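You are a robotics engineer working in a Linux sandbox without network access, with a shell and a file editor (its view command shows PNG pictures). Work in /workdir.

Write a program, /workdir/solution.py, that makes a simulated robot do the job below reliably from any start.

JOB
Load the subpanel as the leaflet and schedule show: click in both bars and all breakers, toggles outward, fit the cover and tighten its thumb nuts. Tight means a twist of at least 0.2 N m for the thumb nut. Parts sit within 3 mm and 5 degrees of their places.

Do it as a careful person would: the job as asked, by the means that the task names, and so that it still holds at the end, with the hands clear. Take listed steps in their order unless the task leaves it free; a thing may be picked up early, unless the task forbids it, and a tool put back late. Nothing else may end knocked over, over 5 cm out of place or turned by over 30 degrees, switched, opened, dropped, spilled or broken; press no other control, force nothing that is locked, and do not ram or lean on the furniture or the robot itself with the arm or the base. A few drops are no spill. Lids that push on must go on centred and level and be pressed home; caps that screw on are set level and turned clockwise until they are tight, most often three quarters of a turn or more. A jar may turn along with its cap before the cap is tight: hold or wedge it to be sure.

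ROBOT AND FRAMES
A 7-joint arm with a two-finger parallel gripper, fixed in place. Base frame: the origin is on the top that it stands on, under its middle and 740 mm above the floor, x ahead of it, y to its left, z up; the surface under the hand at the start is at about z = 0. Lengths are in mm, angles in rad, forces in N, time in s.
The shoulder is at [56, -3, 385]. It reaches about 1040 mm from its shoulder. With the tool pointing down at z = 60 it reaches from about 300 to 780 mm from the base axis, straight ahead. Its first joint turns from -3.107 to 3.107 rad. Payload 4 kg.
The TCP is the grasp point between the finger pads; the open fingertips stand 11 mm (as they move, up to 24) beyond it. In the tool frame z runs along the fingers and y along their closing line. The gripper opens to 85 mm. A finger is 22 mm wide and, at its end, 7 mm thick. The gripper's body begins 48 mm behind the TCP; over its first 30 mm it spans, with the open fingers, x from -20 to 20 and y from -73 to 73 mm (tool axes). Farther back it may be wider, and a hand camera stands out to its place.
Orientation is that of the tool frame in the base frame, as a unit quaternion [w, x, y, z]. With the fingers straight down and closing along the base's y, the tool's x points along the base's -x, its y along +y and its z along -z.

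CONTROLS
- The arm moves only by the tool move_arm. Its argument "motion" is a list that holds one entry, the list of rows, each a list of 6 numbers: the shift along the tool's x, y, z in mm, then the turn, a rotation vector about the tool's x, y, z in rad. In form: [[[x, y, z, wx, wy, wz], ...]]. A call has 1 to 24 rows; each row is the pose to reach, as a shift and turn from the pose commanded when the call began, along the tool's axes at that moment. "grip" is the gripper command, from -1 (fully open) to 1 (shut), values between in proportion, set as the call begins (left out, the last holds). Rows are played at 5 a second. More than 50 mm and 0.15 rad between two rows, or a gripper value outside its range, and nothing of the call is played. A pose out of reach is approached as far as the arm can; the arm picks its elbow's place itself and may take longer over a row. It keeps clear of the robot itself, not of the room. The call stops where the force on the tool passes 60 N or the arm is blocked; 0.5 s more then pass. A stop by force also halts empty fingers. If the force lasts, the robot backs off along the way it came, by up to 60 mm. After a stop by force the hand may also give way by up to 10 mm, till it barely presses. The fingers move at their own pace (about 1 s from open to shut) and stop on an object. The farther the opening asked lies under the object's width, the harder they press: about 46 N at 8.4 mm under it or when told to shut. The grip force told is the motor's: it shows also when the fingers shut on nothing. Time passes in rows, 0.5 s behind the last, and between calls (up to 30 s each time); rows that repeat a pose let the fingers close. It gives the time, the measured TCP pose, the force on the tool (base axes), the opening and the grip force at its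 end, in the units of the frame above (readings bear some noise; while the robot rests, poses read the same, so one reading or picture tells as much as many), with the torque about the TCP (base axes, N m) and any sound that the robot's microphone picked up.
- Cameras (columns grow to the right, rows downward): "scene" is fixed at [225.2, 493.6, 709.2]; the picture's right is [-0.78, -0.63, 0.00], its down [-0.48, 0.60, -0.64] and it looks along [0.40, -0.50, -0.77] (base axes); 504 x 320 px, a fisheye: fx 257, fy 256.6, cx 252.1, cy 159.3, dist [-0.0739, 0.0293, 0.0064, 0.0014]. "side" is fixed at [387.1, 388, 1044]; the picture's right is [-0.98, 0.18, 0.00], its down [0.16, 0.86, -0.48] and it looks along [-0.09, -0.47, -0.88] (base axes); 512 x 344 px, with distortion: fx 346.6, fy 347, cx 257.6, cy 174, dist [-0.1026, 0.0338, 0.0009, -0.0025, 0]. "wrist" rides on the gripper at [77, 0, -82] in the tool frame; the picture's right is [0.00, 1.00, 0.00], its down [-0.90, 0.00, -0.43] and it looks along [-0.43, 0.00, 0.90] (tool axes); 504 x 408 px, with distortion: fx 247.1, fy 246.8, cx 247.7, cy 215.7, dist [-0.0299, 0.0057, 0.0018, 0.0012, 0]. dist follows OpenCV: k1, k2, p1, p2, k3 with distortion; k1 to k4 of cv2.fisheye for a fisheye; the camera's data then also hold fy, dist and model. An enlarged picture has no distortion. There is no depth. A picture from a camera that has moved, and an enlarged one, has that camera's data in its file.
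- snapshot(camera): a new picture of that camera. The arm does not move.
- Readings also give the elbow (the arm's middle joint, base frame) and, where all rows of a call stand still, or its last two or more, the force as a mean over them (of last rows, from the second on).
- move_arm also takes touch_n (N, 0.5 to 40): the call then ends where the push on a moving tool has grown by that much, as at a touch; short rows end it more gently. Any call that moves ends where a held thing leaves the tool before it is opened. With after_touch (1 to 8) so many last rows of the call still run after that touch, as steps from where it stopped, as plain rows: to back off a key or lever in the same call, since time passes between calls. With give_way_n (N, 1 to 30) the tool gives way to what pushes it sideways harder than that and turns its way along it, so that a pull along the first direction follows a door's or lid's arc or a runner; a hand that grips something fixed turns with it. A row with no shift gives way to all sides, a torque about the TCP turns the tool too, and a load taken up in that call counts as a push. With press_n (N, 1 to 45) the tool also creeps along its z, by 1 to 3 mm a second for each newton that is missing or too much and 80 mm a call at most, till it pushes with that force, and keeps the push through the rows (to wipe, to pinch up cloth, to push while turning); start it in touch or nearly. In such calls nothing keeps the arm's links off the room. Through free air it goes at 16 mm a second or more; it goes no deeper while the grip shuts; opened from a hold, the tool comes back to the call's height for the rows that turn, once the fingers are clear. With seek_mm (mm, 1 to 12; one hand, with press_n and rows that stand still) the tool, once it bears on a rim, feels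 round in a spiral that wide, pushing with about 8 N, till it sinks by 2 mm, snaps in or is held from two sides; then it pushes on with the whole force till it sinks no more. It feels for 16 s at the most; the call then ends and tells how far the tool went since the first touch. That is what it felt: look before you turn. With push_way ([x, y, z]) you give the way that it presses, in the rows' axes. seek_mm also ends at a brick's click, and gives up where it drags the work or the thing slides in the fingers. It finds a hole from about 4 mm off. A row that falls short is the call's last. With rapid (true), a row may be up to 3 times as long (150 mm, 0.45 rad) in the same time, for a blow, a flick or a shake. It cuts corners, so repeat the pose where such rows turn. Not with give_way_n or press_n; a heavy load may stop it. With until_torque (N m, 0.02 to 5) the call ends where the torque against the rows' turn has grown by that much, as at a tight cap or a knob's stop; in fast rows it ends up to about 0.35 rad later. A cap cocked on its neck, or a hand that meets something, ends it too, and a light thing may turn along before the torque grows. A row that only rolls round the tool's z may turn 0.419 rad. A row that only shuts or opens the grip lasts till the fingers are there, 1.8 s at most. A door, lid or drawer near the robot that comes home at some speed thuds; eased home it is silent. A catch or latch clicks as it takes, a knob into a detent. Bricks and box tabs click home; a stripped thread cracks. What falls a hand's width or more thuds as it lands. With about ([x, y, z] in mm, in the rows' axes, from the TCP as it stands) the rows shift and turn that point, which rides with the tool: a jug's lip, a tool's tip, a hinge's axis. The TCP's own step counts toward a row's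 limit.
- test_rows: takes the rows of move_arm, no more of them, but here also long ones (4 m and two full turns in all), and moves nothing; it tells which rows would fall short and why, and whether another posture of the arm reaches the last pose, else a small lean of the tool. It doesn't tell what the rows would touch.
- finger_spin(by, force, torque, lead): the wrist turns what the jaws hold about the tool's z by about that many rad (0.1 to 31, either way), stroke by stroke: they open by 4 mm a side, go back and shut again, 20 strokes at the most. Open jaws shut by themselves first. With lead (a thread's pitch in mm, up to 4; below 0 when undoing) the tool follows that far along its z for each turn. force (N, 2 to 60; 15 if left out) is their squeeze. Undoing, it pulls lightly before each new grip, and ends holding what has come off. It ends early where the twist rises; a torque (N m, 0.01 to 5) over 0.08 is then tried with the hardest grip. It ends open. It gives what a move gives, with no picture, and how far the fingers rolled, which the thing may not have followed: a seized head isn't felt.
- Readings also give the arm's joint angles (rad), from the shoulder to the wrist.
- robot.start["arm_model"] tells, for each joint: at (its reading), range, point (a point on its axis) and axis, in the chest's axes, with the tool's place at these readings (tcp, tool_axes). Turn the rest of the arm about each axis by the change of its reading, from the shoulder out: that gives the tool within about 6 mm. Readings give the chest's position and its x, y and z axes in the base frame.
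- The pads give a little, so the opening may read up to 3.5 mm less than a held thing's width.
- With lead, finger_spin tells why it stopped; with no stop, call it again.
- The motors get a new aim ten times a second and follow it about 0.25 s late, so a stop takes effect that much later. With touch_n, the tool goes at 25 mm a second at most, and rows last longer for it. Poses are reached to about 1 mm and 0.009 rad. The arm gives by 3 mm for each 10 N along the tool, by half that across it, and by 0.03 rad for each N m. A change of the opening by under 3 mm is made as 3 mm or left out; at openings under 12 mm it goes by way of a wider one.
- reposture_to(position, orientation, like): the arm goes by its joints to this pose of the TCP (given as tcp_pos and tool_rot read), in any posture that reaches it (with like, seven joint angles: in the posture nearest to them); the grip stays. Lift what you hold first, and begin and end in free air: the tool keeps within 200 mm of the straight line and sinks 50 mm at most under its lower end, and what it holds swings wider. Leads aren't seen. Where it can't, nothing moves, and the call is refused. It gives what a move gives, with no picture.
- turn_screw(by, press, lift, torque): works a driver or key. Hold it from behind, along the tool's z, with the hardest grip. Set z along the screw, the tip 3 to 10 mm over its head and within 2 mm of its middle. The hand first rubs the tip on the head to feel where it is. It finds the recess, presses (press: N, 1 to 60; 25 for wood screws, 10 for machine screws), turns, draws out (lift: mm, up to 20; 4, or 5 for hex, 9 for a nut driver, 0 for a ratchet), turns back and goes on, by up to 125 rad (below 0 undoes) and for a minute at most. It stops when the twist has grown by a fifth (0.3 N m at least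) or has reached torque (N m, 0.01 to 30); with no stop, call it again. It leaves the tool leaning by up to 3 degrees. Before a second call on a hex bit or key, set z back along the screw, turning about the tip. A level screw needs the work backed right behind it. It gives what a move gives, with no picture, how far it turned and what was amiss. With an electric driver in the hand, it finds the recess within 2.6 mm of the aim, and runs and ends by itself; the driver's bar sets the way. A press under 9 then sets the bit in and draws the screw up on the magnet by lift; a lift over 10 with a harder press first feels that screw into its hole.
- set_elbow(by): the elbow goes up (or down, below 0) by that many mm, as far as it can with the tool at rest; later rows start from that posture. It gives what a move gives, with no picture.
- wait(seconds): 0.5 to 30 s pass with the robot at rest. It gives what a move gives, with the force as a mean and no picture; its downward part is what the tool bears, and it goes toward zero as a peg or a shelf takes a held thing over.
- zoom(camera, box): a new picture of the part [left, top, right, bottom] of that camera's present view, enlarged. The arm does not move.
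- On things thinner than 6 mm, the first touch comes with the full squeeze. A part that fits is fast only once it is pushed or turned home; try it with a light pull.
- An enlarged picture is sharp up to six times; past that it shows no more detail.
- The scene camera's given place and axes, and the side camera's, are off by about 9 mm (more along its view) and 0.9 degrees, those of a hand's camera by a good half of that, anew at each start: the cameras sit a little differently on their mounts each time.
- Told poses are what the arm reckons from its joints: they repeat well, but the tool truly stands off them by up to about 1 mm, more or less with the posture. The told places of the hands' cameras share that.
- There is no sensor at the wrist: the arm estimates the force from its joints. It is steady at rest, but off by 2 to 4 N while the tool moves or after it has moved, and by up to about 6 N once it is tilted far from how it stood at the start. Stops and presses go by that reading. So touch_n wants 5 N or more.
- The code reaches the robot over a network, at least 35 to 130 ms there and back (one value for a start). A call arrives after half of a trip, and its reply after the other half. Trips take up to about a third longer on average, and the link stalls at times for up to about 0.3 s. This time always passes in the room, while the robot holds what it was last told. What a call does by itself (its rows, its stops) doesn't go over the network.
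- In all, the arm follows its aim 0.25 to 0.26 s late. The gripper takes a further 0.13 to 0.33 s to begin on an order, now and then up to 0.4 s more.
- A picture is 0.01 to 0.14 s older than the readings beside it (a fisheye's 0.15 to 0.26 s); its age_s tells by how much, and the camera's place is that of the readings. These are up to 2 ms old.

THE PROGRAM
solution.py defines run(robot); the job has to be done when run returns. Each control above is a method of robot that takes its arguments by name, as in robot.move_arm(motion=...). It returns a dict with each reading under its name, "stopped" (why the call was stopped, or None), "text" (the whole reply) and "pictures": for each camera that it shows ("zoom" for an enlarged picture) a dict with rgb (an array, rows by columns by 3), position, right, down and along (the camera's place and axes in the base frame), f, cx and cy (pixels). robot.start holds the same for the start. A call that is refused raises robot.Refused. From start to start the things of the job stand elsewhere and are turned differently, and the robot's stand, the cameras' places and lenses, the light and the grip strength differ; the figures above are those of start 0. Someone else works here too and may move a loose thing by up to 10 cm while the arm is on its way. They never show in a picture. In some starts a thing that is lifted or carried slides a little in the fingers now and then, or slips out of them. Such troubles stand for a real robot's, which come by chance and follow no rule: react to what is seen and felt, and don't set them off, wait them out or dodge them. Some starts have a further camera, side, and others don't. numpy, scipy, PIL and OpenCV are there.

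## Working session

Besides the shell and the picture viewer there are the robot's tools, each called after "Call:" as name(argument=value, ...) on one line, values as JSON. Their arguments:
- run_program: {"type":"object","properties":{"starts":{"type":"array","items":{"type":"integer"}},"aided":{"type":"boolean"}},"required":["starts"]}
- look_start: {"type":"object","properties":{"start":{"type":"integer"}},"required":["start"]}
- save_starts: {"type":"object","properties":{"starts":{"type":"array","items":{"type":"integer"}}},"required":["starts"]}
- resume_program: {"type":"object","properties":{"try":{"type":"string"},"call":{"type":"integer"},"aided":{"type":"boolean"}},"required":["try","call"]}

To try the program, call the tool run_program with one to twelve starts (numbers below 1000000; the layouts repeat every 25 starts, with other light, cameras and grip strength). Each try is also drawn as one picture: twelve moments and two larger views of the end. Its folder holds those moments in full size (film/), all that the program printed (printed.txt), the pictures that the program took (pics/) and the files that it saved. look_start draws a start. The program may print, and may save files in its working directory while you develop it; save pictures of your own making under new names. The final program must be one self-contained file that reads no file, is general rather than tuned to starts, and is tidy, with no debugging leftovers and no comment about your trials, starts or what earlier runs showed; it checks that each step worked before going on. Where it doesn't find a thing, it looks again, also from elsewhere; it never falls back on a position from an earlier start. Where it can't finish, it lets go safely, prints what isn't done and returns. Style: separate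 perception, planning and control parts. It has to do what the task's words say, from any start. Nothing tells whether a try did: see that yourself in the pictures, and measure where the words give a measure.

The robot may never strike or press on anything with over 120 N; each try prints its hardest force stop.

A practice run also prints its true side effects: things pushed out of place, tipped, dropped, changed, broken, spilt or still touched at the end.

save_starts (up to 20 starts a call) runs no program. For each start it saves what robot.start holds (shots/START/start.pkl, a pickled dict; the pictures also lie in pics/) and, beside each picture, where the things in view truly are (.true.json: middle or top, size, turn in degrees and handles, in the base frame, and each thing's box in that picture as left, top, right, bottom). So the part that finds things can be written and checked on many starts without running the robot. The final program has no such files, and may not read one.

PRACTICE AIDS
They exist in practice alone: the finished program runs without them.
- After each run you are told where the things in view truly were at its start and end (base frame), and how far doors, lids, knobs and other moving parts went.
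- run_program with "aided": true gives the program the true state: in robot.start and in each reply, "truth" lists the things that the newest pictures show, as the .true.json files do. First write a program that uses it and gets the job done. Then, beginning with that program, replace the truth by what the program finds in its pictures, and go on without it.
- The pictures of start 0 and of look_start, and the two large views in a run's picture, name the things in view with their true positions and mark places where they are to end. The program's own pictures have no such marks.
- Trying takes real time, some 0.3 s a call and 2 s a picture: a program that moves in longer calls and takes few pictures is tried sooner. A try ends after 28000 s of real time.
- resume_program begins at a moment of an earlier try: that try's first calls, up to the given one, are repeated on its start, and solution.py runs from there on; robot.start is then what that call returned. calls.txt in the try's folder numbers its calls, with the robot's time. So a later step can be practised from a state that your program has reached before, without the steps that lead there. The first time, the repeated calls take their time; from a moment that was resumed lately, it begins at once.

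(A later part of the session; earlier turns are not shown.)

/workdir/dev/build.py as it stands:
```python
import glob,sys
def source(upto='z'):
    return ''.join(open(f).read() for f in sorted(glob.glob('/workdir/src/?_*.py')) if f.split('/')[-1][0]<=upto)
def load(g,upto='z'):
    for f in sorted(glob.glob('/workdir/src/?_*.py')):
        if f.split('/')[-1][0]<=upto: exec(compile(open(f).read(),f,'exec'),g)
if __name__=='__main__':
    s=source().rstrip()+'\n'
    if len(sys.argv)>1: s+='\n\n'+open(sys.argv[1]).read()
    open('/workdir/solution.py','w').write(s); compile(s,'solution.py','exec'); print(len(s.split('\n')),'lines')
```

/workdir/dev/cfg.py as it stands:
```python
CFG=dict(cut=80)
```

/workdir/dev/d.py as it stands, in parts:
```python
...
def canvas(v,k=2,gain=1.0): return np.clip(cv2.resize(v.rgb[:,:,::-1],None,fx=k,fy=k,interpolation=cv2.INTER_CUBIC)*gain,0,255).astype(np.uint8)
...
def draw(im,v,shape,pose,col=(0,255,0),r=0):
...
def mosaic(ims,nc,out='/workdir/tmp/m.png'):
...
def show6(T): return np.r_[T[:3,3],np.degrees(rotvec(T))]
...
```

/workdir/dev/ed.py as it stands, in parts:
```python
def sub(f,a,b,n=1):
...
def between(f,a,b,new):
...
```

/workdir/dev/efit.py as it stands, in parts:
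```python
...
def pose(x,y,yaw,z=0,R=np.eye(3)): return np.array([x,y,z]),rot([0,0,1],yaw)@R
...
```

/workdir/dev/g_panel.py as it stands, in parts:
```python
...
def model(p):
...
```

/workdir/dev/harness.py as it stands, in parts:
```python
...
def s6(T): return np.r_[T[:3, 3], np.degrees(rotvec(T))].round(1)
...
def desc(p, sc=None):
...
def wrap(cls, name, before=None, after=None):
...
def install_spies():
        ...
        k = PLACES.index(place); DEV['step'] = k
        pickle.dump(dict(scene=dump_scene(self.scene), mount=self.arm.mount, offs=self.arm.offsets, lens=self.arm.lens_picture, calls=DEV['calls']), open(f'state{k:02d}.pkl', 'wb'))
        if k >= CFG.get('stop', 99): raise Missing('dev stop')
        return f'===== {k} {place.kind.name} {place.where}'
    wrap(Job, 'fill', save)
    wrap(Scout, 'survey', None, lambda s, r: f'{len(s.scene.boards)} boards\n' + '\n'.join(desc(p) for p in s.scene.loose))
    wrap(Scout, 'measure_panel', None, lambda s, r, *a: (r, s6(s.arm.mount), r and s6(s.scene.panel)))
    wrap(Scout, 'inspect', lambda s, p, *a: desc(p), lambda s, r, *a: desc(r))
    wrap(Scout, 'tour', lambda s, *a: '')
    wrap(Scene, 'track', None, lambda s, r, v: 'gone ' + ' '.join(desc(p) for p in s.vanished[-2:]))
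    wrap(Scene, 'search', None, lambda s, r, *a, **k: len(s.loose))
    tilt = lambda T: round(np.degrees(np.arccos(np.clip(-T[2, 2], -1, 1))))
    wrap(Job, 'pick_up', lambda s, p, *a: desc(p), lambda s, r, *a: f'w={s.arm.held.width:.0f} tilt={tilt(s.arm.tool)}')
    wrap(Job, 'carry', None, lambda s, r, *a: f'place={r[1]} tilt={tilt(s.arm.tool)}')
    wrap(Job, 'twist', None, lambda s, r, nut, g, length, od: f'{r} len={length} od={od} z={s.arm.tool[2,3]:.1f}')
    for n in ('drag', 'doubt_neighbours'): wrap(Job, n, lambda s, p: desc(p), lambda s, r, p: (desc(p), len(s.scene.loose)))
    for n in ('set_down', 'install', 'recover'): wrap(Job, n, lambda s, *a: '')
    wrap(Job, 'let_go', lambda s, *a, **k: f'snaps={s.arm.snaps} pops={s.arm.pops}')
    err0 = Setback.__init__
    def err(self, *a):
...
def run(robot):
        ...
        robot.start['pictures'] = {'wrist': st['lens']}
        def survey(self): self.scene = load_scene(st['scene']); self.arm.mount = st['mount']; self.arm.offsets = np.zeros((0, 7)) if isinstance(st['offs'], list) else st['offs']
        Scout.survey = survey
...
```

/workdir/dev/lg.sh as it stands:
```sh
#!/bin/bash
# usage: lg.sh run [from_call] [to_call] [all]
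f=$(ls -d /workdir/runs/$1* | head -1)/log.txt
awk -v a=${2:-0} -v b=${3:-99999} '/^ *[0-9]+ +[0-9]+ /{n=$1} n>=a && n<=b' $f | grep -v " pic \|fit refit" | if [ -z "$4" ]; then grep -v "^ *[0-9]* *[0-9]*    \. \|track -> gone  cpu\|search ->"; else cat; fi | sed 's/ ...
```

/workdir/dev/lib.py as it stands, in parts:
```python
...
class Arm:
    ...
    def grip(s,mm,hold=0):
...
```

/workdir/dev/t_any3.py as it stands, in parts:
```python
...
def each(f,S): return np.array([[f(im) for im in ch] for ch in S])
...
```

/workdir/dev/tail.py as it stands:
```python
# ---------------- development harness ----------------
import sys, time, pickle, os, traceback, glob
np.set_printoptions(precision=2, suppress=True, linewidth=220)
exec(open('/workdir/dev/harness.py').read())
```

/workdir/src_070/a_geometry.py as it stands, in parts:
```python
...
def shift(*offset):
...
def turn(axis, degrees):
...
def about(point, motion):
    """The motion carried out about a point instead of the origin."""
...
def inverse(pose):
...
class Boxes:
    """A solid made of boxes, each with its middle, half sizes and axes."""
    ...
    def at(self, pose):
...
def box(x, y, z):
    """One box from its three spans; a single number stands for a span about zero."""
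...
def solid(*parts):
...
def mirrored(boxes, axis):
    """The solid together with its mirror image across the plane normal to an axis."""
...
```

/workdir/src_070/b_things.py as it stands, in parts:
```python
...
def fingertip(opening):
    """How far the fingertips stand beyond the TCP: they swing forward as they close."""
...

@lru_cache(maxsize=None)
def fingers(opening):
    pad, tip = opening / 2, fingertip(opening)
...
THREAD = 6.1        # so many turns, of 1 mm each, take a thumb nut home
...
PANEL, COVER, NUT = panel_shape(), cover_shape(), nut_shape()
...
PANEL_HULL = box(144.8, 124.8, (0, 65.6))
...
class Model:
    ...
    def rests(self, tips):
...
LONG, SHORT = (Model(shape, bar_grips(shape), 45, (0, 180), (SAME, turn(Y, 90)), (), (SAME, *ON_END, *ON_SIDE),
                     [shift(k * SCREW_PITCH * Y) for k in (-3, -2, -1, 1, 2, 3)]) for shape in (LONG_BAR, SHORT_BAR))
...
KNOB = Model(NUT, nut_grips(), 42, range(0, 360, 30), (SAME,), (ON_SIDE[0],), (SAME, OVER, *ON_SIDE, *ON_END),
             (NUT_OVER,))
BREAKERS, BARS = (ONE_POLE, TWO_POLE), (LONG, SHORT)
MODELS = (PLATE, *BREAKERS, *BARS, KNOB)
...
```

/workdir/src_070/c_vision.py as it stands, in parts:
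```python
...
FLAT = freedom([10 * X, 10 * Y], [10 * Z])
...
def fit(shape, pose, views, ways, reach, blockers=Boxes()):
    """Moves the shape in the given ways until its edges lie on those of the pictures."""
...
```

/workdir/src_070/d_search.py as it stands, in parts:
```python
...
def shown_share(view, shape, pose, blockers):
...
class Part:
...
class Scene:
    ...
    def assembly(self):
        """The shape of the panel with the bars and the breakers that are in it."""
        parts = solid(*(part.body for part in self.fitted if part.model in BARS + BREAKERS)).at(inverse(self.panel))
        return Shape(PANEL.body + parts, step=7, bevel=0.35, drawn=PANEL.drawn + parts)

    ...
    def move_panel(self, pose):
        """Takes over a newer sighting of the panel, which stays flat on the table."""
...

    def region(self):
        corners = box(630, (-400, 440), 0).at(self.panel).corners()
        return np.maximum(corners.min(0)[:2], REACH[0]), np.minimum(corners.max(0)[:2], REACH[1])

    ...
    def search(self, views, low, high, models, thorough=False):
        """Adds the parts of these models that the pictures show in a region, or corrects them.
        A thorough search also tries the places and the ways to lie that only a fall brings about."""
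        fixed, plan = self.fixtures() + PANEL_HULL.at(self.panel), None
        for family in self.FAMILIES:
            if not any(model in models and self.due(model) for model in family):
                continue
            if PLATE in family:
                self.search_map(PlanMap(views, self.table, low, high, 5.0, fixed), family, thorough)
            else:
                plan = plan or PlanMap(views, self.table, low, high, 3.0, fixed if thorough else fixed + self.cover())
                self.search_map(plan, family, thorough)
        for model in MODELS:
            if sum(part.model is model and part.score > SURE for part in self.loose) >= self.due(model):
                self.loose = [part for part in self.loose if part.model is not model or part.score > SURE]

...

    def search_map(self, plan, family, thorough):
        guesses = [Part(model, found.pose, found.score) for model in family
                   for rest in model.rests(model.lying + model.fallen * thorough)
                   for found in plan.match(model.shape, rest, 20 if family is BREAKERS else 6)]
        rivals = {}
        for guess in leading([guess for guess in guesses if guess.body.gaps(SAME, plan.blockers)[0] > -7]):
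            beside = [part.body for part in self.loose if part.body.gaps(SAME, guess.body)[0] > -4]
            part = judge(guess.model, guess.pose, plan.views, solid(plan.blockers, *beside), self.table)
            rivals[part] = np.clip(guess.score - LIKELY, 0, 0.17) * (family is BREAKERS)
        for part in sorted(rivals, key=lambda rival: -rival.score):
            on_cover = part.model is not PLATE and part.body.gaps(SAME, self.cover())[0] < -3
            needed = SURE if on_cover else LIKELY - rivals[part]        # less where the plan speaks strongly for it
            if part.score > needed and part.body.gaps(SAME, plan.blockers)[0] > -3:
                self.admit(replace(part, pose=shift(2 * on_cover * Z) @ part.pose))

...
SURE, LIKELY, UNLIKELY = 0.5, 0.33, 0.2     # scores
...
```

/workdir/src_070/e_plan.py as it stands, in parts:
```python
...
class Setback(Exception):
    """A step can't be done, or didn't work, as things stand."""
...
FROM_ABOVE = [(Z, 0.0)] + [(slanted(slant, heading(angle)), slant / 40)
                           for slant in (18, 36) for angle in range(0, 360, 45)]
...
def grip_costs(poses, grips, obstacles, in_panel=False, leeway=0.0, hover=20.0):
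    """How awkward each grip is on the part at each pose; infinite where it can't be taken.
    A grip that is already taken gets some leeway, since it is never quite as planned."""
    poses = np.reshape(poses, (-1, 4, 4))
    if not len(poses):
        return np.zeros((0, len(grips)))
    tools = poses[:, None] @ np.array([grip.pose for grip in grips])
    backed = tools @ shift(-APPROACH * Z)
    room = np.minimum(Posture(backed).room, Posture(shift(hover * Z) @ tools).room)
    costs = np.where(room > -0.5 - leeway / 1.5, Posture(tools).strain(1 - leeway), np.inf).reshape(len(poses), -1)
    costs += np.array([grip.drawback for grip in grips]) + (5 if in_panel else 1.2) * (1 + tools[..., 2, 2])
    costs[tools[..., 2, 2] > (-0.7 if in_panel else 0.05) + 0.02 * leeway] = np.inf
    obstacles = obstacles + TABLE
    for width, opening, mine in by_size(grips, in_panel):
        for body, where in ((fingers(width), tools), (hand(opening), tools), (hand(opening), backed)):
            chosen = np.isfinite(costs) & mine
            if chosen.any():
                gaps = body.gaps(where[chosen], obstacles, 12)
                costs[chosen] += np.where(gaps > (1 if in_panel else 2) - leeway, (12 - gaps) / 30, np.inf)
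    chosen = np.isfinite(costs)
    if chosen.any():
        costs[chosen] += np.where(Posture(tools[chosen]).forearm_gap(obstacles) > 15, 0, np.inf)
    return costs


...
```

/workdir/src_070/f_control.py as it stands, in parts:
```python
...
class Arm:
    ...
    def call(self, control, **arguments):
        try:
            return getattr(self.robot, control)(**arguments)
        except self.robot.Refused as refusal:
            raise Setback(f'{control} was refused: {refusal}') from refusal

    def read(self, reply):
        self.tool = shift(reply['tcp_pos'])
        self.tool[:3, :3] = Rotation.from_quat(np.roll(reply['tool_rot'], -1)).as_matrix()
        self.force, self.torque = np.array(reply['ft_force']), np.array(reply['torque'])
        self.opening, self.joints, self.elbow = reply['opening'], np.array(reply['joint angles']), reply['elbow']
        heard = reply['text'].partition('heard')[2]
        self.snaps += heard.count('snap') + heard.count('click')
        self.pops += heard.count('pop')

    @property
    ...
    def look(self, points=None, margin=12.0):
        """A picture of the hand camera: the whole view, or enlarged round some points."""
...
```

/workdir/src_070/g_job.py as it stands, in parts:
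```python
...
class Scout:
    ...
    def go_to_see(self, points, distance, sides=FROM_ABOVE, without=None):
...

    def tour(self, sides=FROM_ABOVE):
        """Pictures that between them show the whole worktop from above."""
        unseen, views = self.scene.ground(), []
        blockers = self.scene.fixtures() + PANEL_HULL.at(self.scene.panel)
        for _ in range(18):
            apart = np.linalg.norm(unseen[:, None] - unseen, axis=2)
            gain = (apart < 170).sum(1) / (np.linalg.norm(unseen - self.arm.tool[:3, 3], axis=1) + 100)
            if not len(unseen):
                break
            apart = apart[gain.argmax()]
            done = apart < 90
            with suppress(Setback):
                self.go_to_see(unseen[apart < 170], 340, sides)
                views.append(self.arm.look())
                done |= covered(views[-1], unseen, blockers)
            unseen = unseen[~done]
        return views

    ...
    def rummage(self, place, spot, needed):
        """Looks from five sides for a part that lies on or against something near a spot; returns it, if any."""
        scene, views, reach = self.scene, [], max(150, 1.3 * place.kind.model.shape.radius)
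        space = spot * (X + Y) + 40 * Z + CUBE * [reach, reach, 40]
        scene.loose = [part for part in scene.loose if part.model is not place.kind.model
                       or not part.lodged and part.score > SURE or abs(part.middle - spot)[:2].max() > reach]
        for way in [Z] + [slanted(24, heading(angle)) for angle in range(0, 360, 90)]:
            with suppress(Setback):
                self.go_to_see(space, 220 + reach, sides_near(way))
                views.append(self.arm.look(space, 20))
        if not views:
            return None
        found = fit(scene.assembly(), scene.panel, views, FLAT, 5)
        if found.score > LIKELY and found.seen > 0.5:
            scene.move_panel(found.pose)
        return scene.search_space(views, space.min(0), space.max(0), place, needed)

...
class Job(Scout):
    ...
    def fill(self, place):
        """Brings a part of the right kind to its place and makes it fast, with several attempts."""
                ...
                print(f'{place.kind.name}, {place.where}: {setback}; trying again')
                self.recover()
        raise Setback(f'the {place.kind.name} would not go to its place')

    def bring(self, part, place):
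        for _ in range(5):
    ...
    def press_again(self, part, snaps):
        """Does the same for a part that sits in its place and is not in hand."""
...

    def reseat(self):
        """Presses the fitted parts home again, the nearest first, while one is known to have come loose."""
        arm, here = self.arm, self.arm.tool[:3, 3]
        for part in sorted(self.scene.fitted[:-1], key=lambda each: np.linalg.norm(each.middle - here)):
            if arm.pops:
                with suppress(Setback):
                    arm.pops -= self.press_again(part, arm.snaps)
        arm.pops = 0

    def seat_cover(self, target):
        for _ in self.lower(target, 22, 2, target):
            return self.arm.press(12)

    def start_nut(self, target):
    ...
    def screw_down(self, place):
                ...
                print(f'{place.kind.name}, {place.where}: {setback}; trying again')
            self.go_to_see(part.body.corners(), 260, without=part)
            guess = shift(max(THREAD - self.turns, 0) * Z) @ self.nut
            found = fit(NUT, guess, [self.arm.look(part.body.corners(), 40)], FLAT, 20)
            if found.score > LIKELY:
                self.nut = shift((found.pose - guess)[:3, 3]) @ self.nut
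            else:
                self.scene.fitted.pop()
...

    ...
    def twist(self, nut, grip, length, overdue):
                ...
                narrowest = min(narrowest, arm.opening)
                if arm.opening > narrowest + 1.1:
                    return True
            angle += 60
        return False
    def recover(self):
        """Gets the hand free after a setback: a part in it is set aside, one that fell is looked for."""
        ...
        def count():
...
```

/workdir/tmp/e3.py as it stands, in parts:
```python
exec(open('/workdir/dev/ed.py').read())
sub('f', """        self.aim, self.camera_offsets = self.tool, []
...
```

```bash
cd /workdir && cat dev/ed.py && cat > tmp/e1.py <<'EOF'
exec(open('/workdir/dev/ed.py').read())
# pads
sub('b', '''@lru_cache(maxsize=None)
def hand(opening):''', '''def pinched(width):
    """The room just inside the pads, where there must be nothing but the part that they hold."""
    return mirrored(box(11, (width / 2 - 3, width / 2), (fingertip(width) - 38, fingertip(width))), Y)


@lru_cache(maxsize=None)
def hand(opening):''')
sub('e', '''        for body, where in ((fingers(width), tools), (hand(opening), tools), (hand(opening), backed)):
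''', '''        shut = fingers(width) + pinched(width) if in_panel else fingers(width)
        for body, where in ((shut, tools), (hand(opening), tools), (hand(opening), backed)):
''')
# sounds in every reply
sub('f', '''        try:
            return getattr(self.robot, control)(**arguments)
        except self.robot.Refused as refusal:
            raise Setback(f'{control} was refused: {refusal}') from refusal
''', '''        try:
            reply = getattr(self.robot, control)(**arguments)
        except self.robot.Refused as refusal:
            raise Setback(f'{control} was refused: {refusal}') from refusal
        heard = reply['text'].partition('heard')[2]
        self.snaps += heard.count('snap') + heard.count('click')
        self.pops += heard.count('pop')
        return reply
''')
sub('f', '''reply['elbow']
        heard = reply['text'].partition('heard')[2]
        self.snaps += heard.count('snap') + heard.count('click')
        self.pops += heard.count('pop')
''', '''reply['elbow']
''')
between('g', '    def reseat(self):', '    def seat_cover(', '''    def reseat(self):
        """Presses the bars and breakers home again, the nearest first, while the sounds say that one is loose."""
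        arm, here = self.arm, self.arm.tool[:3, 3]
        clipped = [part for part in self.scene.fitted if part.model in BARS + BREAKERS]
        for part in sorted(clipped, key=lambda each: np.linalg.norm(each.middle - here)):
            if arm.snaps - arm.pops < len(clipped):
                with suppress(Setback):
                    self.press_again(part, arm.snaps)
        if arm.snaps - arm.pops < len(clipped):
            print('A bar or breaker was heard to come loose, and was not heard to go home again.')
        arm.pops = arm.snaps - len(clipped)

''')
sub('g', '''                if arm.opening > narrowest + 1.1:
                    return True
''', '''                if arm.opening > max(narrowest + 0.6, grip.width + 0.9):
                    return True
                if np.linalg.norm(arm.force[:2]) > 12:      # much more would shove the panel
                    return False
''')
sub('d', '''        guesses = [Part(model, found.pose, found.score) for model in family
                   for rest in model.rests(model.lying + model.fallen * thorough)
''', '''        guesses = [Part(model, found.pose, found.score) for model in family
                   for rest in model.rests(model.lying + self.unusual_rests(model) * thorough)
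''')
sub('d', '''    def search_map(self, plan, family, thorough):''', '''    def unusual_rests(self, model):
        """How else a part may lie: as after a fall, or as it had been set down when it went missing."""
        missing = [part.pose for part in self.vanished if part.model is model and not part.lodged][-1:]
        usual = model.lying + model.fallen
        return (*model.fallen, *(pose for pose in missing if all(tip[2, :3] @ pose[2, :3] < 0.9 for tip in usual)))

    def search_map(self, plan, family, thorough):''')
sub('d', '''        A thorough search also tries the places and the ways to lie that only a fall brings about."""''',
 '''        A thorough search also tries the places and the ways to lie that only a mishap brings about."""''')
sub('d', '''        """The shape of the panel with the bars and the breakers that are in it."""
        parts = solid(*(part.body for part in self.fitted if part.model in BARS + BREAKERS)).at(inverse(self.panel))
''', '''        """The shape of the panel with the parts that are in it, but for the nuts."""
        parts = solid(*(part.body for part in self.fitted if part.model is not KNOB)).at(inverse(self.panel))
''')
sub('d', '''    def region(self):''', '''    def track_panel(self, views, reach=0):
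        """Refits the panel, which may have been shoved by up to about `reach` mm, if the pictures show it well."""
        shape, steps = self.assembly(), np.arange(-reach, reach + 1, 20)
        fits = [fit(shape, self.panel @ shift(x, y, 0), views, FLAT, 12 if reach else 5) for x in steps for y in steps]
        found = max(fits, key=lambda each: each.weight)
        if found.score > LIKELY and found.seen > 0.5 * (not reach):
            self.move_panel(found.pose)

    def region(self):''')
sub('g', '''        found = fit(scene.assembly(), scene.panel, views, FLAT, 5)
        if found.score > LIKELY and found.seen > 0.5:
            scene.move_panel(found.pose)
''', '''        scene.track_panel(views)
''')
EOF
python tmp/e1.py; cat > tmp/t5.py <<'EOF'
import sys; sys.path.insert(0,'/workdir/dev'); from d import *
run='071_start100057'
for a,b in ((259,260),(261,302)):
    vs=RVS(run,a,b); sc=vs[0].scene
    sc.vanished=[p for p in RV(run,259).scene.loose if p.model is SHORT]
    sc.loose=[p for p in sc.loose if p.model is not SHORT]
    spot=np.array([471,-120,45.])
    if len(vs)<3: sc.search(vs,spot-130,spot+130,MODELS[1:],thorough=True)
    else: sc.search(vs,*sc.region(),MODELS,thorough=True)
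    print(a,len(vs),[desc(p) for p in sc.loose if p.model in BARS],len(sc.loose))
run='071_start100032'
for v in RVS(run,1054,1200):
    sc=v.scene; sh=shown_share(v,PANEL,sc.panel,Boxes())
    if sh>0.8:
        shape,steps=sc.assembly(),np.arange(-40,41,20); t=time.time()
        fits=sorted([fit(shape,sc.panel@shift(x,y,0),[v],FLAT,12) for x in steps for y in steps],key=lambda e:-e.weight)
        print(v.n,round(sh,2),round(time.time()-t,1),[(show6(f.pose@inverse(sc.panel)@shift(sc.panel[:3,3]))[[0,1,5]]-np.r_[sc.panel[:2,3],0],round(f.score,2),round(f.seen,2),round(f.weight)) for f in fits[:3]])
EOF
python tmp/t5.py
```

```text
def sub(f,a,b,n=1):
    f='/workdir/'+f if '/' in f else __import__('glob').glob(f'/workdir/src/{f}_*.py')[0]
    s=open(f).read(); assert s.count(a)>=1,(f,a); assert n!=1 or s.count(a)==1,(f,a,s.count(a)); open(f,'w').write(s.replace(a,b))
def between(f,a,b,new):
    f='/workdir/'+f if '/' in f else __import__('glob').glob(f'/workdir/src/{f}_*.py')[0]
    s=open(f).read(); assert s.count(a)==1,(a,s.count(a)); i=s.index(a); j=s.index(b,i+1) if b else len(s); open(f,'w').write(s[:i]+new+s[j:])
259 2 ['<ground ba [ 461 -116   45] +y s=0.74 g=0.2 scr=0.0>'] 16
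261 18 ['<ground ba [ 459 -116   45] +y s=0.56 g=1.2 scr=0.0>'] 16
1094 0.83 3.2 [(array([12.39,  4.54, -2.26]), np.float64(0.64), np.float64(0.15), 1095), (array([12.41,  4.53, -2.25]), np.float64(0.64), np.float64(0.15), 1091), (array([12.4 ,  4.55, -2.25]), np.float64(0.63), np.float64(0.15), 1089)]
1172 0.83 4.2 [(array([10.61,  5.22, -2.05]), np.float64(0.66), np.float64(0.15), 1322), (array([10.62,  5.23, -2.05]), np.float64(0.66), np.float64(0.15), 1321), (array([10.59,  5.22, -2.05]), np.float64(0.66), np.float64(0.15), 1317)]
1196 0.9 3.5 [(array([11.95,  4.67, -2.09]), np.float64(0.64), np.float64(0.17), 2337), (array([11.94,  4.7 , -2.12]), np.float64(0.64), np.float64(0.17), 2328), (array([11.95,  4.69, -2.12]), np.float64(0.64), np.float64(0.17), 2326)]
1198 0.9 3.7 [(array([12.16,  3.97, -2.16]), np.float64(0.66), np.float64(0.18), 1966), (array([12.12,  3.97, -2.15]), np.float64(0.66), np.float64(0.18), 1944), (array([36.42,  3.31, -2.06]), np.float64(0.52), np.float64(0.18), 1176)]
1200 0.93 3.7 [(array([12.69,  4.72, -2.15]), np.float64(0.63), np.float64(0.16), 1780), (array([12.67,  4.71, -2.15]), np.float64(0.63), np.float64(0.16), 1777), (array([12.8 ,  5.34, -1.93]), np.float64(0.58), np.float64(0.16), 1522)]
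```

```bash
cd /workdir && cat > tmp/e2.py <<'EOF'
exec(open('/workdir/dev/ed.py').read())
between('d', '    def track_panel(', '    def region(', '''    def track_panel(self, views, reach=0):
        """Refits the panel, if the pictures show it well. With a `reach`, only a shove of about that size counts."""
        shape, steps = self.assembly(), np.arange(-reach, reach + 1, 20)
        fits = [fit(shape, self.panel @ shift(x, y, 0), views, FLAT, 12 if reach else 5) for x in steps for y in steps]
        found = max(fits, key=lambda each: each.weight)
        shoved = abs(PANEL_HULL.at(found.pose).corners() - PANEL_HULL.at(self.panel).corners()).max()
        if found.score > LIKELY and found.seen > 0.1 * len(views) and shoved > reach / 12:
            self.move_panel(found.pose)

''')
sub('g', '''    def tour(self, sides=FROM_ABOVE):''', '''    def check_panel(self):
        """Looks whether the panel has been shoved."""
        corners = PANEL_HULL.at(self.scene.panel).corners()
        with suppress(Setback):
            self.go_to_see(corners, 420)
            self.scene.track_panel([self.arm.look(corners, 40)], 40)

    def tour(self, sides=FROM_ABOVE):''')
sub('g', '''                self.recover()
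        raise''', '''                self.recover()
                if attempt % 3 == 2:
                    self.check_panel()
        raise''')
sub('g', '''            self.go_to_see(part.body.corners(), 260, without=part)
            guess = shift(max(THREAD - self.turns, 0) * Z) @ self.nut
''', '''            self.check_panel()
            self.go_to_see(part.body.corners(), 260, without=part)
            guess = shift(max(THREAD - self.turns, 0) * Z) @ part.pose
''')
sub('g', '''                self.nut = shift((found.pose - guess)[:3, 3]) @ self.nut
''', '''                self.nut = shift((found.pose - guess + part.pose)[:3, 3])
''')
sub('dev/harness.py', '''self.arm.mount = st['mount']; ''', '''self.arm.mount = st['mount']; self.arm.snaps = sum(p.model in BARS + BREAKERS for p in self.scene.fitted); ''')
sub('dev/harness.py', '''    wrap(Scout, 'tour', lambda s, *a: '')
''', '''    wrap(Scout, 'tour', lambda s, *a: '')
    wrap(Scout, 'check_panel', lambda s: s6(s.scene.panel), lambda s, r: s6(s.scene.panel))
    wrap(Job, 'press_again', lambda s, p, n: desc(p), lambda s, r, *a: r)
''')
EOF
python tmp/e2.py; cat > tmp/t6.py <<'EOF'
import sys; sys.path.insert(0,'/workdir/dev'); from d import *
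import random
random.seed(1)
for r in sorted(glob.glob('runs/0[67][0-9]_*'))[::2]:
    run=r.split('/')[1]
    ns=[int(f[-8:-4]) for f in glob.glob(r+'/v*.pkl')]; random.shuffle(ns); k=0
    for n in ns[:150]:
        v=RV(run,n); sc=v.scene
        if sc is None or sc.panel is None or v.d['step'] is None or v.d['held'] is not None: continue
        if shown_share(v,PANEL,sc.panel,Boxes())<0.8: continue
        true=sc.panel; d=shift(random.uniform(-40,40),random.uniform(-40,40),0)@about(true[:3,3],turn(Z,random.uniform(-6,6)))
        sc.track_panel([v],40); a=show6(inverse(true)@sc.panel)[[0,1,5]]
        sc.move_panel(d@true); sc.track_panel([v],40)
        print(run,n,v.d['step'],a,show6(inverse(true)@sc.panel)[[0,1,5]],flush=True); k+=1
        if k==2: break
EOF
python tmp/t6.py
```

```text
060_start456 731 13 [ 0.  0. -0.] [ 0.34  0.47 -0.13]
061_start461 994 14 [ 0.  0. -0.] [23.16  2.11  2.98]
061_start461 1118 14 [ 0.  0. -0.] [-0.59 -0.27 -0.  ]
063_start466 895 15 [-0.  0. -0.] [-0.79  0.8  -0.11]
063_start474 914 15 [-0.  0.  0.] [ 2.03  0.63 -0.19]
069_start474 980 15 [-18.3  -37.75  -0.12] [-18.25 -12.63  -0.22]
069_start474 982 15 [-20.27 -30.82  -0.74] [-20.34 -30.86  -0.75]
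071_start100021 101 0 [ 0.51 -5.82 -0.05] [ 0.56 -5.84 -0.04]
071_start100021 109 0 [ 0.  0. -0.] [-0.81  0.16 -0.01]
071_start100099 642 12 [0. 0. 0.] [-0.82 -0.13 -0.09]
```

```bash
cd /workdir && cat > tmp/t7.py <<'EOF'
import sys; sys.path.insert(0,'/workdir/dev'); from d import *
ims=[]
for run,n in (('069_start474',980),('069_start474',982),('071_start100021',101),('061_start461',994)):
    v=RV(run,n); sc=v.scene; shape=sc.assembly(); steps=np.arange(-40,41,20)
    fits=sorted([fit(shape,sc.panel@shift(x,y,0),[v],FLAT,12) for x in steps for y in steps],key=lambda e:-e.weight)
    here=fit(shape,sc.panel,[v],FLAT,5)
    print(run,n,[(show6(inverse(sc.panel)@f.pose)[[0,1,5]],round(f.score,2),round(f.seen,2),round(f.weight)) for f in [here,fits[0]]],v.eye)
    im=canvas(v,1); draw(im,v,shape,sc.panel); ims.append(im)
mosaic(ims,2)
EOF
python tmp/t7.py
```

```text
069_start474 980 [(array([ 7.2 , -3.39, -4.57]), np.float64(0.15), np.float64(0.12), -265), (array([-18.3 , -37.75,  -0.12]), np.float64(0.39), np.float64(0.14), 246)] [216.3  597.99 316.59]
069_start474 982 [(array([5.49, 6.48, 2.26]), np.float64(0.13), np.float64(0.11), -331), (array([-20.27, -30.82,  -0.74]), np.float64(0.41), np.float64(0.11), 217)] [364.51 538.15 316.06]
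071_start100021 101 [(array([ 0.51, -5.82, -0.06]), np.float64(0.66), np.float64(0.48), 1028), (array([ 0.51, -5.82, -0.05]), np.float64(0.66), np.float64(0.48), 1029)] [652.46 383.36 316.52]
061_start461 994 [(array([ 0.32,  0.17, -0.14]), np.float64(0.27), np.float64(0.38), -162), (array([ 0.33,  0.18, -0.14]), np.float64(0.27), np.float64(0.38), -164)] [ 111.56 -229.58  383.9 ]
```

View /workdir/tmp/m.png

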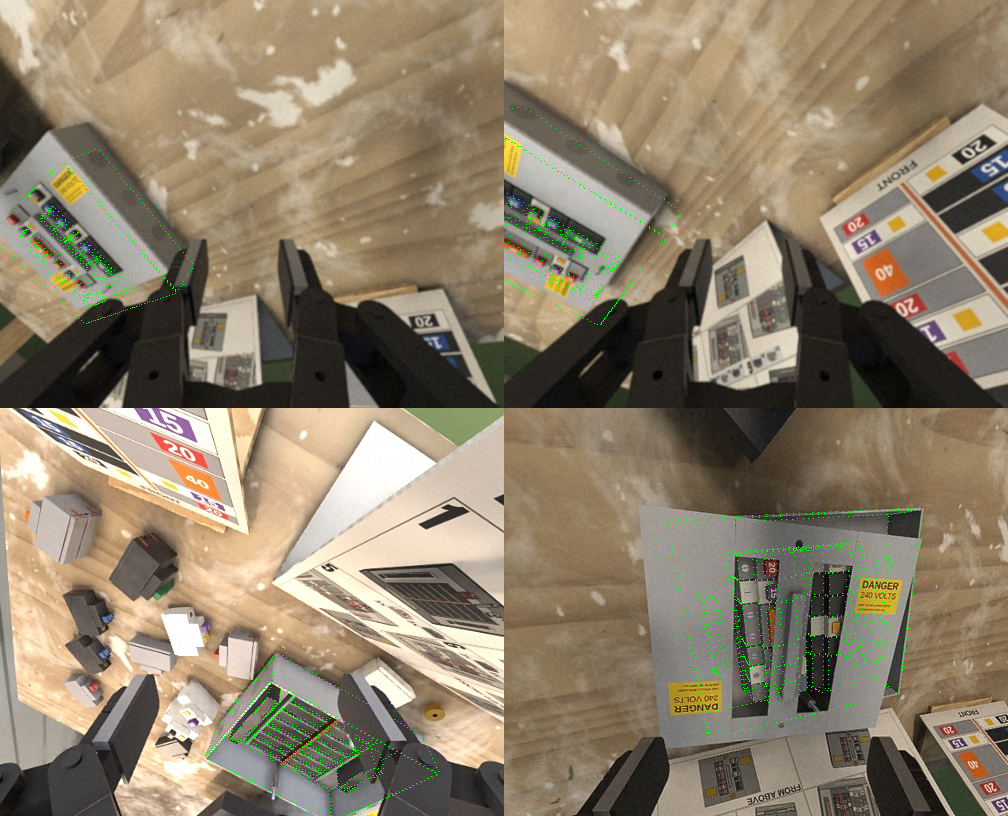

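```bash
cd /workdir && W=180 dev/lg.sh 071_start100021 76 112 all | grep -v "track ->\|search ->\|fit confirm" | head -60
```

```text
 77 200 . 20 p [332.7 -59.1 242. ] F [-0.5 -1. 1.8] Tz 0.02 op 85.3 q [-0.9 0.4 -0.9 2.2 0.3 0.8 -0.2] el 775
 78 202 . set_elbow by=300 p [333.1 -58.8 242. ] F [-1.1 -0.9 1.3] Tz -0.11 op 85.3 q [-0.4 0.3 -0.2 2.2 0. 0.8 0.2] el 790 OOR row 1
 79 207 . 19 p [ 63.1 176.9 234.4] F [-0.2 0.3 1.1] Tz -0.05 op 85.3 q [ 0.1 0.5 -1.1 2.4 0. 0.7 1.3] el 757
 80 210 . set_elbow by=300 p [ 63.7 177.2 234. ] F [-0.9 -0.1 -0.4] Tz -0.01 op 85.3 q [ 0.9 0.3 -0.1 2.4 -0.5 0.8 2. ] el 792 OOR row 1
 82 215 . 21 p [589. 427.2 223.8] F [0.7 0.2 0.5] Tz -0.16 op 85.3 q [ 1.3 1. 0.9 1.4 -0.4 0.7 -0.6] el 609
 83 217 . 2 p [611.5 436.8 222.4] F [1.6 0.4 1. ] Tz -0.11 op 85.3 q [ 1.3 1.1 1. 1.3 -0.5 0.7 -0.7] el 588
 84 220 . set_elbow by=300 p [611.4 436.6 222.6] F [ 1.9 -0.2 0.9] Tz -0.05 op 85.3 q [ 1.1 0.9 0.4 1.3 0.3 0.7 -1.3] el 643 OOR row 1
 85 220 survey -> 2 boards
<cover [ 235 -240 9] +z s=0.71 g=1.4>
<20 A brea [301 466 12] +y s=0.67 g=1.4 mis=0.15/1.05>
<15 A brea [ 73 343 12] -y s=0.65 g=1.4 mis=0.17/1.38>
<20 A brea [401 348 12] +y s=0.64 g=1.4 mis=0.10/1.09>
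<20 A brea [110 575 12] +y s=0.64 g=1.5 mis=0.13/1.21>
<15 A brea [326 591 12] -y s=0.63 g=1.4 mis=0.15/1.50>
<range bre [461 647 25] +y s=0.59 g=1.3 mis=0.15/1.81>
<15 A brea [230 578 12] -y s=0.59 g=1.5 mis=0.11/1.40>
<arc fault [269 356 34] +z s=0.58 g=1.3 mis=0.38/0.77>
<arc fault [395 428 12] +y s=0.58 g=1.4 mis=0.26/0.61>
<ground fa [203 364 34] +z s=0.57 g=1.3 mis=0.29/0.55>
<ground fa [476 142 12] -y s=0.54 g=1.4 mis=0.20/0.63>
<dryer bre [463 510 25] -y s=0.53 g=1.3 mis=0.13/1.50>
<neutral b [288 -51 7] -x s=0.59 g=1.5 scr=0.0>
<ground ba [ 485 -208 7] -x s=0.70 g=1.5 scr=0.0>
<thumb nut [ 550 -208 8] +z s=0.80 g=1.5>
<thumb nut [488 46 8] +z s=0.63 g=1.4> cpu=98.5
 85 220 fill ===== 0 neutral bar left holder
 85 220 inspect <neutral b [288 -51 7] -x s=0.59 g=1.5 scr=0.0>
 86 250 . 14 p [306. -9.9 168.4] F [ 0. -0.6 0.2] Tz -0.05 op 85.3 q [ 0.5 0.5 0.3 2.4 0.1 0.5 -1.1] el 762
 88 250 inspect -> None cpu=10.0
 88 250 tour 
 89 261 . 3 p [374. -92.5 233.3] F [-0.5 -0.3 0.5] Tz 0.01 op 85.3 q [ 0.3 0.5 0.5 1.9 0.1 1. -1.1] el 745
 91 263 . 8 p [ 641.3 -274.4 244.1] F [-1.1 1. 0.3] Tz 0.03 op 85.3 q [-0.3 1. 0.2 0.7 0. 1.5 -0.1] el 595
 93 267 . 11 p [ 186.8 -292.1 233.5] F [-0.3 -0.8 -0.1] Tz -0.22 op 85.3 q [-0.2 0.4 0.7 2.3 0.4 0.6 -0.6] el 774
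 95 271 . 18 p [208.7 311.5 232. ] F [-0.4 -0.7 -0.2] Tz -0.15 op 85.3 q [ 0.3 0.5 -0.6 2.2 -0.3 0.6 0.6] el 762
 96 272 . set_elbow by=300 p [209. 311.2 231.9] F [-0.8 -1.3 0.5] Tz -0.08 op 85.3 q [ 0.4 0.4 -0.5 2.2 -0.4 0.6 0.7] el 767 OOR row 1
 98 275 . 8 p [419.6 553.7 231. ] F [-1.2 -0.3 -0.3] Tz -0.24 op 85.3 q [ 0.7 1. -0.3 0.9 -0.2 1.3 0.4] el 604
 100 277 . 7 p [572.3 358.1 245.4] F [-0.6 -0.2 0.6] Tz -0.06 op 85.3 q [ 0.5 0.9 -0.1 0.9 -0.2 1.4 0. ] el 631
 102 279 . 6 p [585.2 464.2 223.9] F [ 0.7 0.1 -0.1] Tz -0.09 op 85.3 q [ 0.8 0.8 0.1 1.6 -0. 0.2 -0.2] el 688
 104 282 . 11 p [142. 615.5 241. ] F [-0.1 0. 1. ] Tz 0.0 op 85.3 q [ 1.2 0.8 -0.2 1.3 -0.2 0.9 -0.4] el 687
 106 286 . 13 p [151.5 192.9 239.6] F [-0.5 0.2 0.7] Tz -0.13 op 85.3 q [ 1.3 0.3 0.4 2.2 -0.2 1. -1.6] el 785
 108 289 . 11 p [552.9 95.5 240.1] F [-0.1 0.1 1. ] Tz -0.07 op 85.3 q [ 0.5 0.8 0.4 1.2 -0.1 1.4 -0.9] el 665
 110 293 . 14 p [ 479.6 -338.8 226.6] F [-1.3 0.2 0.4] Tz 0.01 op 85.3 q [-0.1 1. 0.7 1.2 -0.1 1.3 -0.9] el 622
 111 295 . set_elbow by=300 p [ 479.6 -338.2 226.9] F [-0.3 0.7 0.9] Tz -0.1 op 85.3 q [-0.3 0.9 0.3 1.2 0.2 1.3 -1.1] el 647 OOR row 1
```

```bash
cd /workdir && cat > tmp/t8.py <<'EOF'
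import sys; sys.path.insert(0,'/workdir/dev'); from d import *
out=[]
for r in sorted(glob.glob('runs/0[67][0-9]_*')):
    run=r.split('/')[1]
    if not glob.glob(r+'/state00.pkl'): continue
    sc,st=RS(run,0)
    ns=[int(l.split()[0]) for l in open(r+'/log.txt') if ' sight ' in l]
    e=[]
    for n in (ns[0],ns[1],ns[-1]):
        v=RV(run,n,st['mount']); f=fit(PANEL,sc.panel,[v],FLAT,12)
        e.append(abs(PANEL_HULL.at(f.pose).corners()-PANEL_HULL.at(sc.panel).corners()).max())
    out.append(e)
out=np.array(out); print(len(out),np.sort(out.ravel())[-12:],np.median(out))
EOF
python tmp/t8.py
```

```text
36 [0.89 0.9  0.94 0.96 1.   1.03 1.05 1.09 1.17 1.33 1.39 1.59] 0.38001220871231567
```

```bash
cd /workdir && awk 'length>120{print FILENAME": "FNR}' src/*.py; echo "CFG=dict(cut=80,resume=[('071_start100032',16)])" > dev/cfg.py && python dev/build.py dev/tail.py
```

```text
2507 lines
```

Call:
resume_program(try="071_start100032", call=889)

```text
start 100032: the program ran to its end; ended at 2110 s after 157 calls; force stops 0; side effects: none; picture: runs/072_start100032/film.png
truly, at the start (base frame, mm): subpanel middle [309.0, 139.0, 42.0], turned -90.0 degrees; panel cover middle [261.0, -212.0, 9.0], turned -91.0 degrees; neutral bar middle [599.0, -153.0, 7.0], turned -171.0 degrees; ground bar middle [488.0, -13.0, 7.0], turned 13.0 degrees; dryer breaker middle [439.0, 345.0, 25.0], turned -91.0 degrees; fifteen amp breaker middle [298.0, 478.0, 12.0], turned -35.0 degrees; ground fault breaker middle [128.0, 271.0, 34.0], turned -80.0 degrees; fifteen amp breaker middle [60.0, 588.0, 12.0], turned 100.0 degrees; fifteen amp breaker middle [126.0, 401.0, 12.0], turned -123.0 degrees; ground fault breaker middle [503.0, 482.0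, 12.0], turned 178.0 degrees; twenty amp breaker middle [271.0, 668.0, 12.0], turned -102.0 degrees; arc fault breaker middle [173.0, 538.0, 12.0], turned 132.0 degrees; twenty amp breaker middle [394.0, 556.0, 12.0], turned -65.0 degrees; range breaker middle [443.0, 671.0, 25.0], turned 130.0 degrees; arc fault breaker middle [307.0, 341.0, 34.0], turned -98.0 degrees; twenty amp breaker middle [410.0, 462.0, 12.0], turned 113.0 degrees
truly, at the end (base frame, mm): subpanel middle [309.0, 139.0, 42.0], turned -90.0 degrees; panel cover middle [310.0, 139.0, 75.0], turned -90.0 degrees; neutral bar middle [309.0, 252.0, 47.0], turned -90.0 degrees; ground bar middle [310.0, 26.0, 47.0], turned 90.0 degrees; dryer breaker middle [373.0, 181.0, 48.0], turned -90.0 degrees; fifteen amp breaker middle [258.0, 180.0, 48.0], turned -90.0 degrees; ground fault breaker middle [233.0, 180.0, 48.0], turned -89.0 degrees; fifteen amp breaker middle [284.0, 180.0, 48.0], turned -90.0 degrees; fifteen amp breaker middle [335.0, 180.0, 48.0], turned -90.0 degrees; ground fault breaker middle [309.0, 180.0, 48.0], turned -90.0 degrees; twenty amp breaker middle [335.0, 97.0, 48.0], turned -90.0 degrees; arc fault breaker middle [360.0, 98.0, 48.0], turned -90.0 degrees; twenty amp breaker middle [233.0, 97.0, 48.0], turned -90.0 degrees; range breaker middle [297.0, 97.0, 48.0], turned -90.0 degrees; arc fault breaker middle [259.0, 97.0, 48.0], turned -90.0 degrees; twenty amp breaker middle [386.0, 98.0, 48.0], turned -90.0 degrees
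step 16 t=2110 real=294
```

```bash
cd /workdir && W=170 dev/lg.sh 072_start100032 1010 1060 all | tail -32; echo "CFG=dict(cut=80,stop=7,resume=[('071_start468',5)])" > dev/cfg.py
```

```text
1054 0 fill ===== 16 thumb nut front stud
1054 0 tour 
1055 1793 . 8 p [ 434.7 -123.1 245.5] F [-1.3 -1.2 0.4] Tz -0.21 op 36.7 q [ 0.6 0.8 1.2 1.8 -0.5 1.1 0.3] el 688
1056 1796 . set_elbow by=300 p [ 435. -123.2 245.1] F [-0.4 -0.2 0.1] Tz -0.27 op 36.7 q [ 0. 0.5 0.3 1.8 0. 1. -0.3] el 753 OOR row 1
1058 1798 . 7 p [ 655.7 -281. 251.9] F [-2.5 -0.8 -1.1] Tz -0.1 op 36.7 q [-0.3 1. 0.3 0.8 -0.1 1.4 -0.1] el 620
1060 1802 . 11 p [ 203.6 -258.5 235. ] F [-2.3 0.9 -1.2] Tz -0.17 op 36.7 q [-0. 0.4 0.8 2.3 0.3 0.6 -0.7] el 774
```

Call:
resume_program(try="071_start468", call=380)

```text
start 468: the program ran to its end; ended at 982 s after 88 calls; force stops 0; side effects: none; picture: runs/073_start468/film.png
truly, at the start (base frame, mm): subpanel middle [310.0, 250.0, 42.0], turned -90.0 degrees; panel cover middle [282.0, -80.0, 9.0], turned -100.0 degrees; neutral bar middle [488.0, 65.0, 7.0], turned -173.0 degrees; ground bar middle [558.0, -253.0, 7.0], turned -116.0 degrees; dryer breaker middle [486.0, 782.0, 25.0], turned 150.0 degrees; fifteen amp breaker middle [255.0, 602.0, 34.0], turned 68.0 degrees; ground fault breaker middle [339.0, 671.0, 12.0], turned -72.0 degrees; fifteen amp breaker middle [210.0, 691.0, 12.0], turned 136.0 degrees; fifteen amp breaker middle [31.0, 662.0, 12.0], turned -80.0 degrees; ground fault breaker middle [241.0, 475.0, 12.0], turned 13.0 degrees; twenty amp breaker middle [360.0, 577.0, 12.0], turned -140.0 degrees; arc fault breaker middle [104.0, 517.0, 12.0], turned 105.0 degrees; twenty amp breaker middle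 [492.0, 567.0, 12.0], turned 123.0 degrees; range breaker middle [330.0, 793.0, 25.0], turned -164.0 degrees; arc fault breaker middle [30.0, 297.0, 12.0], turned -5.0 degrees; twenty amp breaker middle [401.0, 452.0, 12.0], turned 31.0 degrees
truly, at the end (base frame, mm): subpanel middle [310.0, 250.0, 42.0], turned -90.0 degrees; panel cover middle [282.0, -80.0, 9.0], turned -100.0 degrees; neutral bar middle [310.0, 363.0, 47.0], turned -90.0 degrees; ground bar middle [310.0, 137.0, 47.0], turned 90.0 degrees; dryer breaker middle [374.0, 292.0, 48.0], turned -90.0 degrees; fifteen amp breaker middle [259.0, 292.0, 48.0], turned -90.0 degrees; ground fault breaker middle [310.0, 292.0, 48.0], turned -90.0 degrees; fifteen amp breaker middle [285.0, 292.0, 48.0], turned -90.0 degrees; fifteen amp breaker middle [336.0, 292.0, 48.0], turned -90.0 degrees; ground fault breaker middle [241.0, 475.0, 12.0], turned 13.0 degrees; twenty amp breaker middle [360.0, 577.0, 12.0], turned -140.0 degrees; arc fault breaker middle [104.0, 517.0, 12.0], turned 105.0 degrees; twenty amp breaker middle [492.0, 567.0, 12.0], turned 123.0 degrees; range breaker middle [330.0, 793.0, 25.0], turned -164.0 degrees; arc fault breaker middle [30.0, 297.0, 12.0], turned -5.0 degrees; twenty amp breaker middle [401.0, 452.0, 12.0], turned 31.0 degrees
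Stopped: dev stop. Not done: ground fault breaker (left column, place 6); 20 A b
step 7 t=982 real=164
```

```bash
cd /workdir && W=150 dev/lg.sh 072_start100032 1010 9999 all | tail -16; grep "carry ->" runs/073_start468/log.txt; echo "CFG=dict(cut=80,stop=2,resume=[('071_start100057',1)])" > dev/cfg.py
```

```text
1199 2091 . 17 until_torque=0.3 p [204. 137.3 101.1] F [-1.6 -1.9 0.3] Tz -0.1 op 25.2 q [ 0.2 0.7 -0.2 2.5 -0.4 0.2 -0.4] el 702 stopped in row 17: t
1200 2092 . 2 p [204. 137.3 101. ] F [-2. -2.3 -0.1] Tz -0.05 op 25.2 q [ 0.2 0.7 -0.2 2.5 -0.4 0.2 -0.4] el 702
1200 2092 twist -> False len=130 od=False z=101.0 cpu=0.0
1201 2094 . 1 grip=0.13 p [204.1 137.3 101. ] F [-1.1 -1.3 -0.1] Tz -0.14 op 37.1 q [ 0.2 0.7 -0.2 2.5 -0.4 0.2 -0.4] el 702
1202 2098 . 17 p [201.1 138.8 101.5] F [-1.6 -1. -1. ] Tz -0.25 op 37.1 q [1.2 0.7 0.1 2.5 0.8 0.3 0. ] el 707
1203 2098 . 1 p [202.2 139.6 101.1] F [-1.6 -1.9 -0.4] Tz -0.33 op 37.1 q [1.2 0.7 0.1 2.5 0.7 0.3 0. ] el 707
1204 2100 . 1 grip=1.0 p [202. 139.6 101.2] F [-3.5 -1.1 0.1] Tz -0.14 op 25.9 q [1.2 0.7 0.1 2.5 0.7 0.3 0. ] el 706
1205 2102 . 17 until_torque=0.3 p [203.4 139.7 101.2] F [-2.6 0. -1.5] Tz -0.23 op 24.8 q [ 0.9 0.7 -0.1 2.3 0.4 0.4 -0. ] el 704 stopped in row 7: th
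1206 2103 . 2 p [203.4 139.2 101.2] F [-2.1 -0.9 -0.4] Tz 0.4 op 25.2 q [ 0.8 0.7 -0.1 2.3 0.3 0.4 -0.1] el 704
1207 2104 . 2 p [203.2 138.6 101.2] F [-2.5 -2.5 0.3] Tz 0.18 op 25.6 q [ 0.8 0.7 -0.1 2.3 0.2 0.5 -0.1] el 704
1208 2105 . 2 p [202.4 137.2 101.2] F [-3.3 -3.3 0.2] Tz 0.38 op 26.3 q [ 0.7 0.7 -0.1 2.3 0.2 0.5 -0.1] el 703
1208 2105 twist -> True len=130 od=False z=101.2 cpu=0.0
1209 2106 . 1 grip=0.13 p [204.1 139.1 100.9] F [ 0.3 -0.5 -0.8] Tz -0.17 op 37.1 q [ 0.7 0.7 -0.1 2.3 0.2 0.5 -0.1] el 704
1210 2107 . 3 p [211.6 148. 134.4] F [-2.2 -1.2 -0.9] Tz -0.29 op 37.1 q [ 0.7 0.6 -0.1 2.3 0.2 0.6 -0.1] el 729
1211 2110 . 9 p [403.3 335.3 400. ] F [-1.1 -2.5 -2.2] Tz -0.18 op 37.1 q [ 0.6 0.3 -0.2 1.6 0.1 1.1 -0.1] el 789
1211 2110 PRINT step 16 t=2110 real=294
 400    854 carry -> place=False tilt=15 cpu=14.8
 417    892 carry -> place=False tilt=45 cpu=1.2
 431    917 carry -> place=True tilt=0 cpu=1.9
 456    963 carry -> place=True tilt=0 cpu=1.5
```

Call:
resume_program(try="071_start100057", call=154)

```text
start 100057: the program ran to its end; ended at 1024 s after 214 calls; force stops 0; side effects: none; picture: runs/074_start100057/film.png
truly, at the start (base frame, mm): subpanel middle [309.0, 139.0, 42.0], turned -90.0 degrees; panel cover middle [261.0, -212.0, 9.0], turned -91.0 degrees; neutral bar middle [599.0, -153.0, 7.0], turned -171.0 degrees; ground bar middle [488.0, -13.0, 7.0], turned 13.0 degrees; dryer breaker middle [439.0, 345.0, 25.0], turned -91.0 degrees; fifteen amp breaker middle [298.0, 478.0, 12.0], turned -35.0 degrees; ground fault breaker middle [128.0, 271.0, 34.0], turned -80.0 degrees; fifteen amp breaker middle [60.0, 588.0, 12.0], turned 100.0 degrees; fifteen amp breaker middle [126.0, 401.0, 12.0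], turned -123.0 degrees; ground fault breaker middle [503.0, 482.0, 12.0], turned 178.0 degrees; twenty amp breaker middle [271.0, 668.0, 12.0], turned -102.0 degrees; arc fault breaker middle [173.0, 538.0, 12.0], turned 132.0 degrees; twenty amp breaker middle [394.0, 556.0, 12.0], turned -65.0 degrees; range breaker middle [443.0, 671.0, 25.0], turned 130.0 degrees; arc fault breaker middle [307.0, 341.0, 34.0], turned -98.0 degrees; twenty amp breaker middle [410.0, 462.0, 12.0], turned 113.0 degrees
truly, at the end (base frame, mm): 
ground bar, right holder: it slipped out of the fingers; trying again
ground bar, right holder: it slipped out of the fingers; trying again
ground bar, right holder: there was no room for the fingers; trying again
ground bar, right holder: there was no room for the fingers; trying again
ground bar, right holder: there was no room for the fingers; trying again
ground bar, right holder: there was no room for the fingers; trying again
ground bar, right holder: there was no room for the fingers; trying again
ground bar, right holder: there was no room for the fingers; trying again
ground bar, right holder: there was no room for the fingers; trying again
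ground bar, right holder: there was no room for the fingers; trying again
ground bar, right holder: there was no room for the fingers; trying again
ground bar, right holder: there was no room for the fingers; trying again
Stopped: the ground bar would not go to its place. Not done: ground bar (right h
step 1 t=1024 real=686
```

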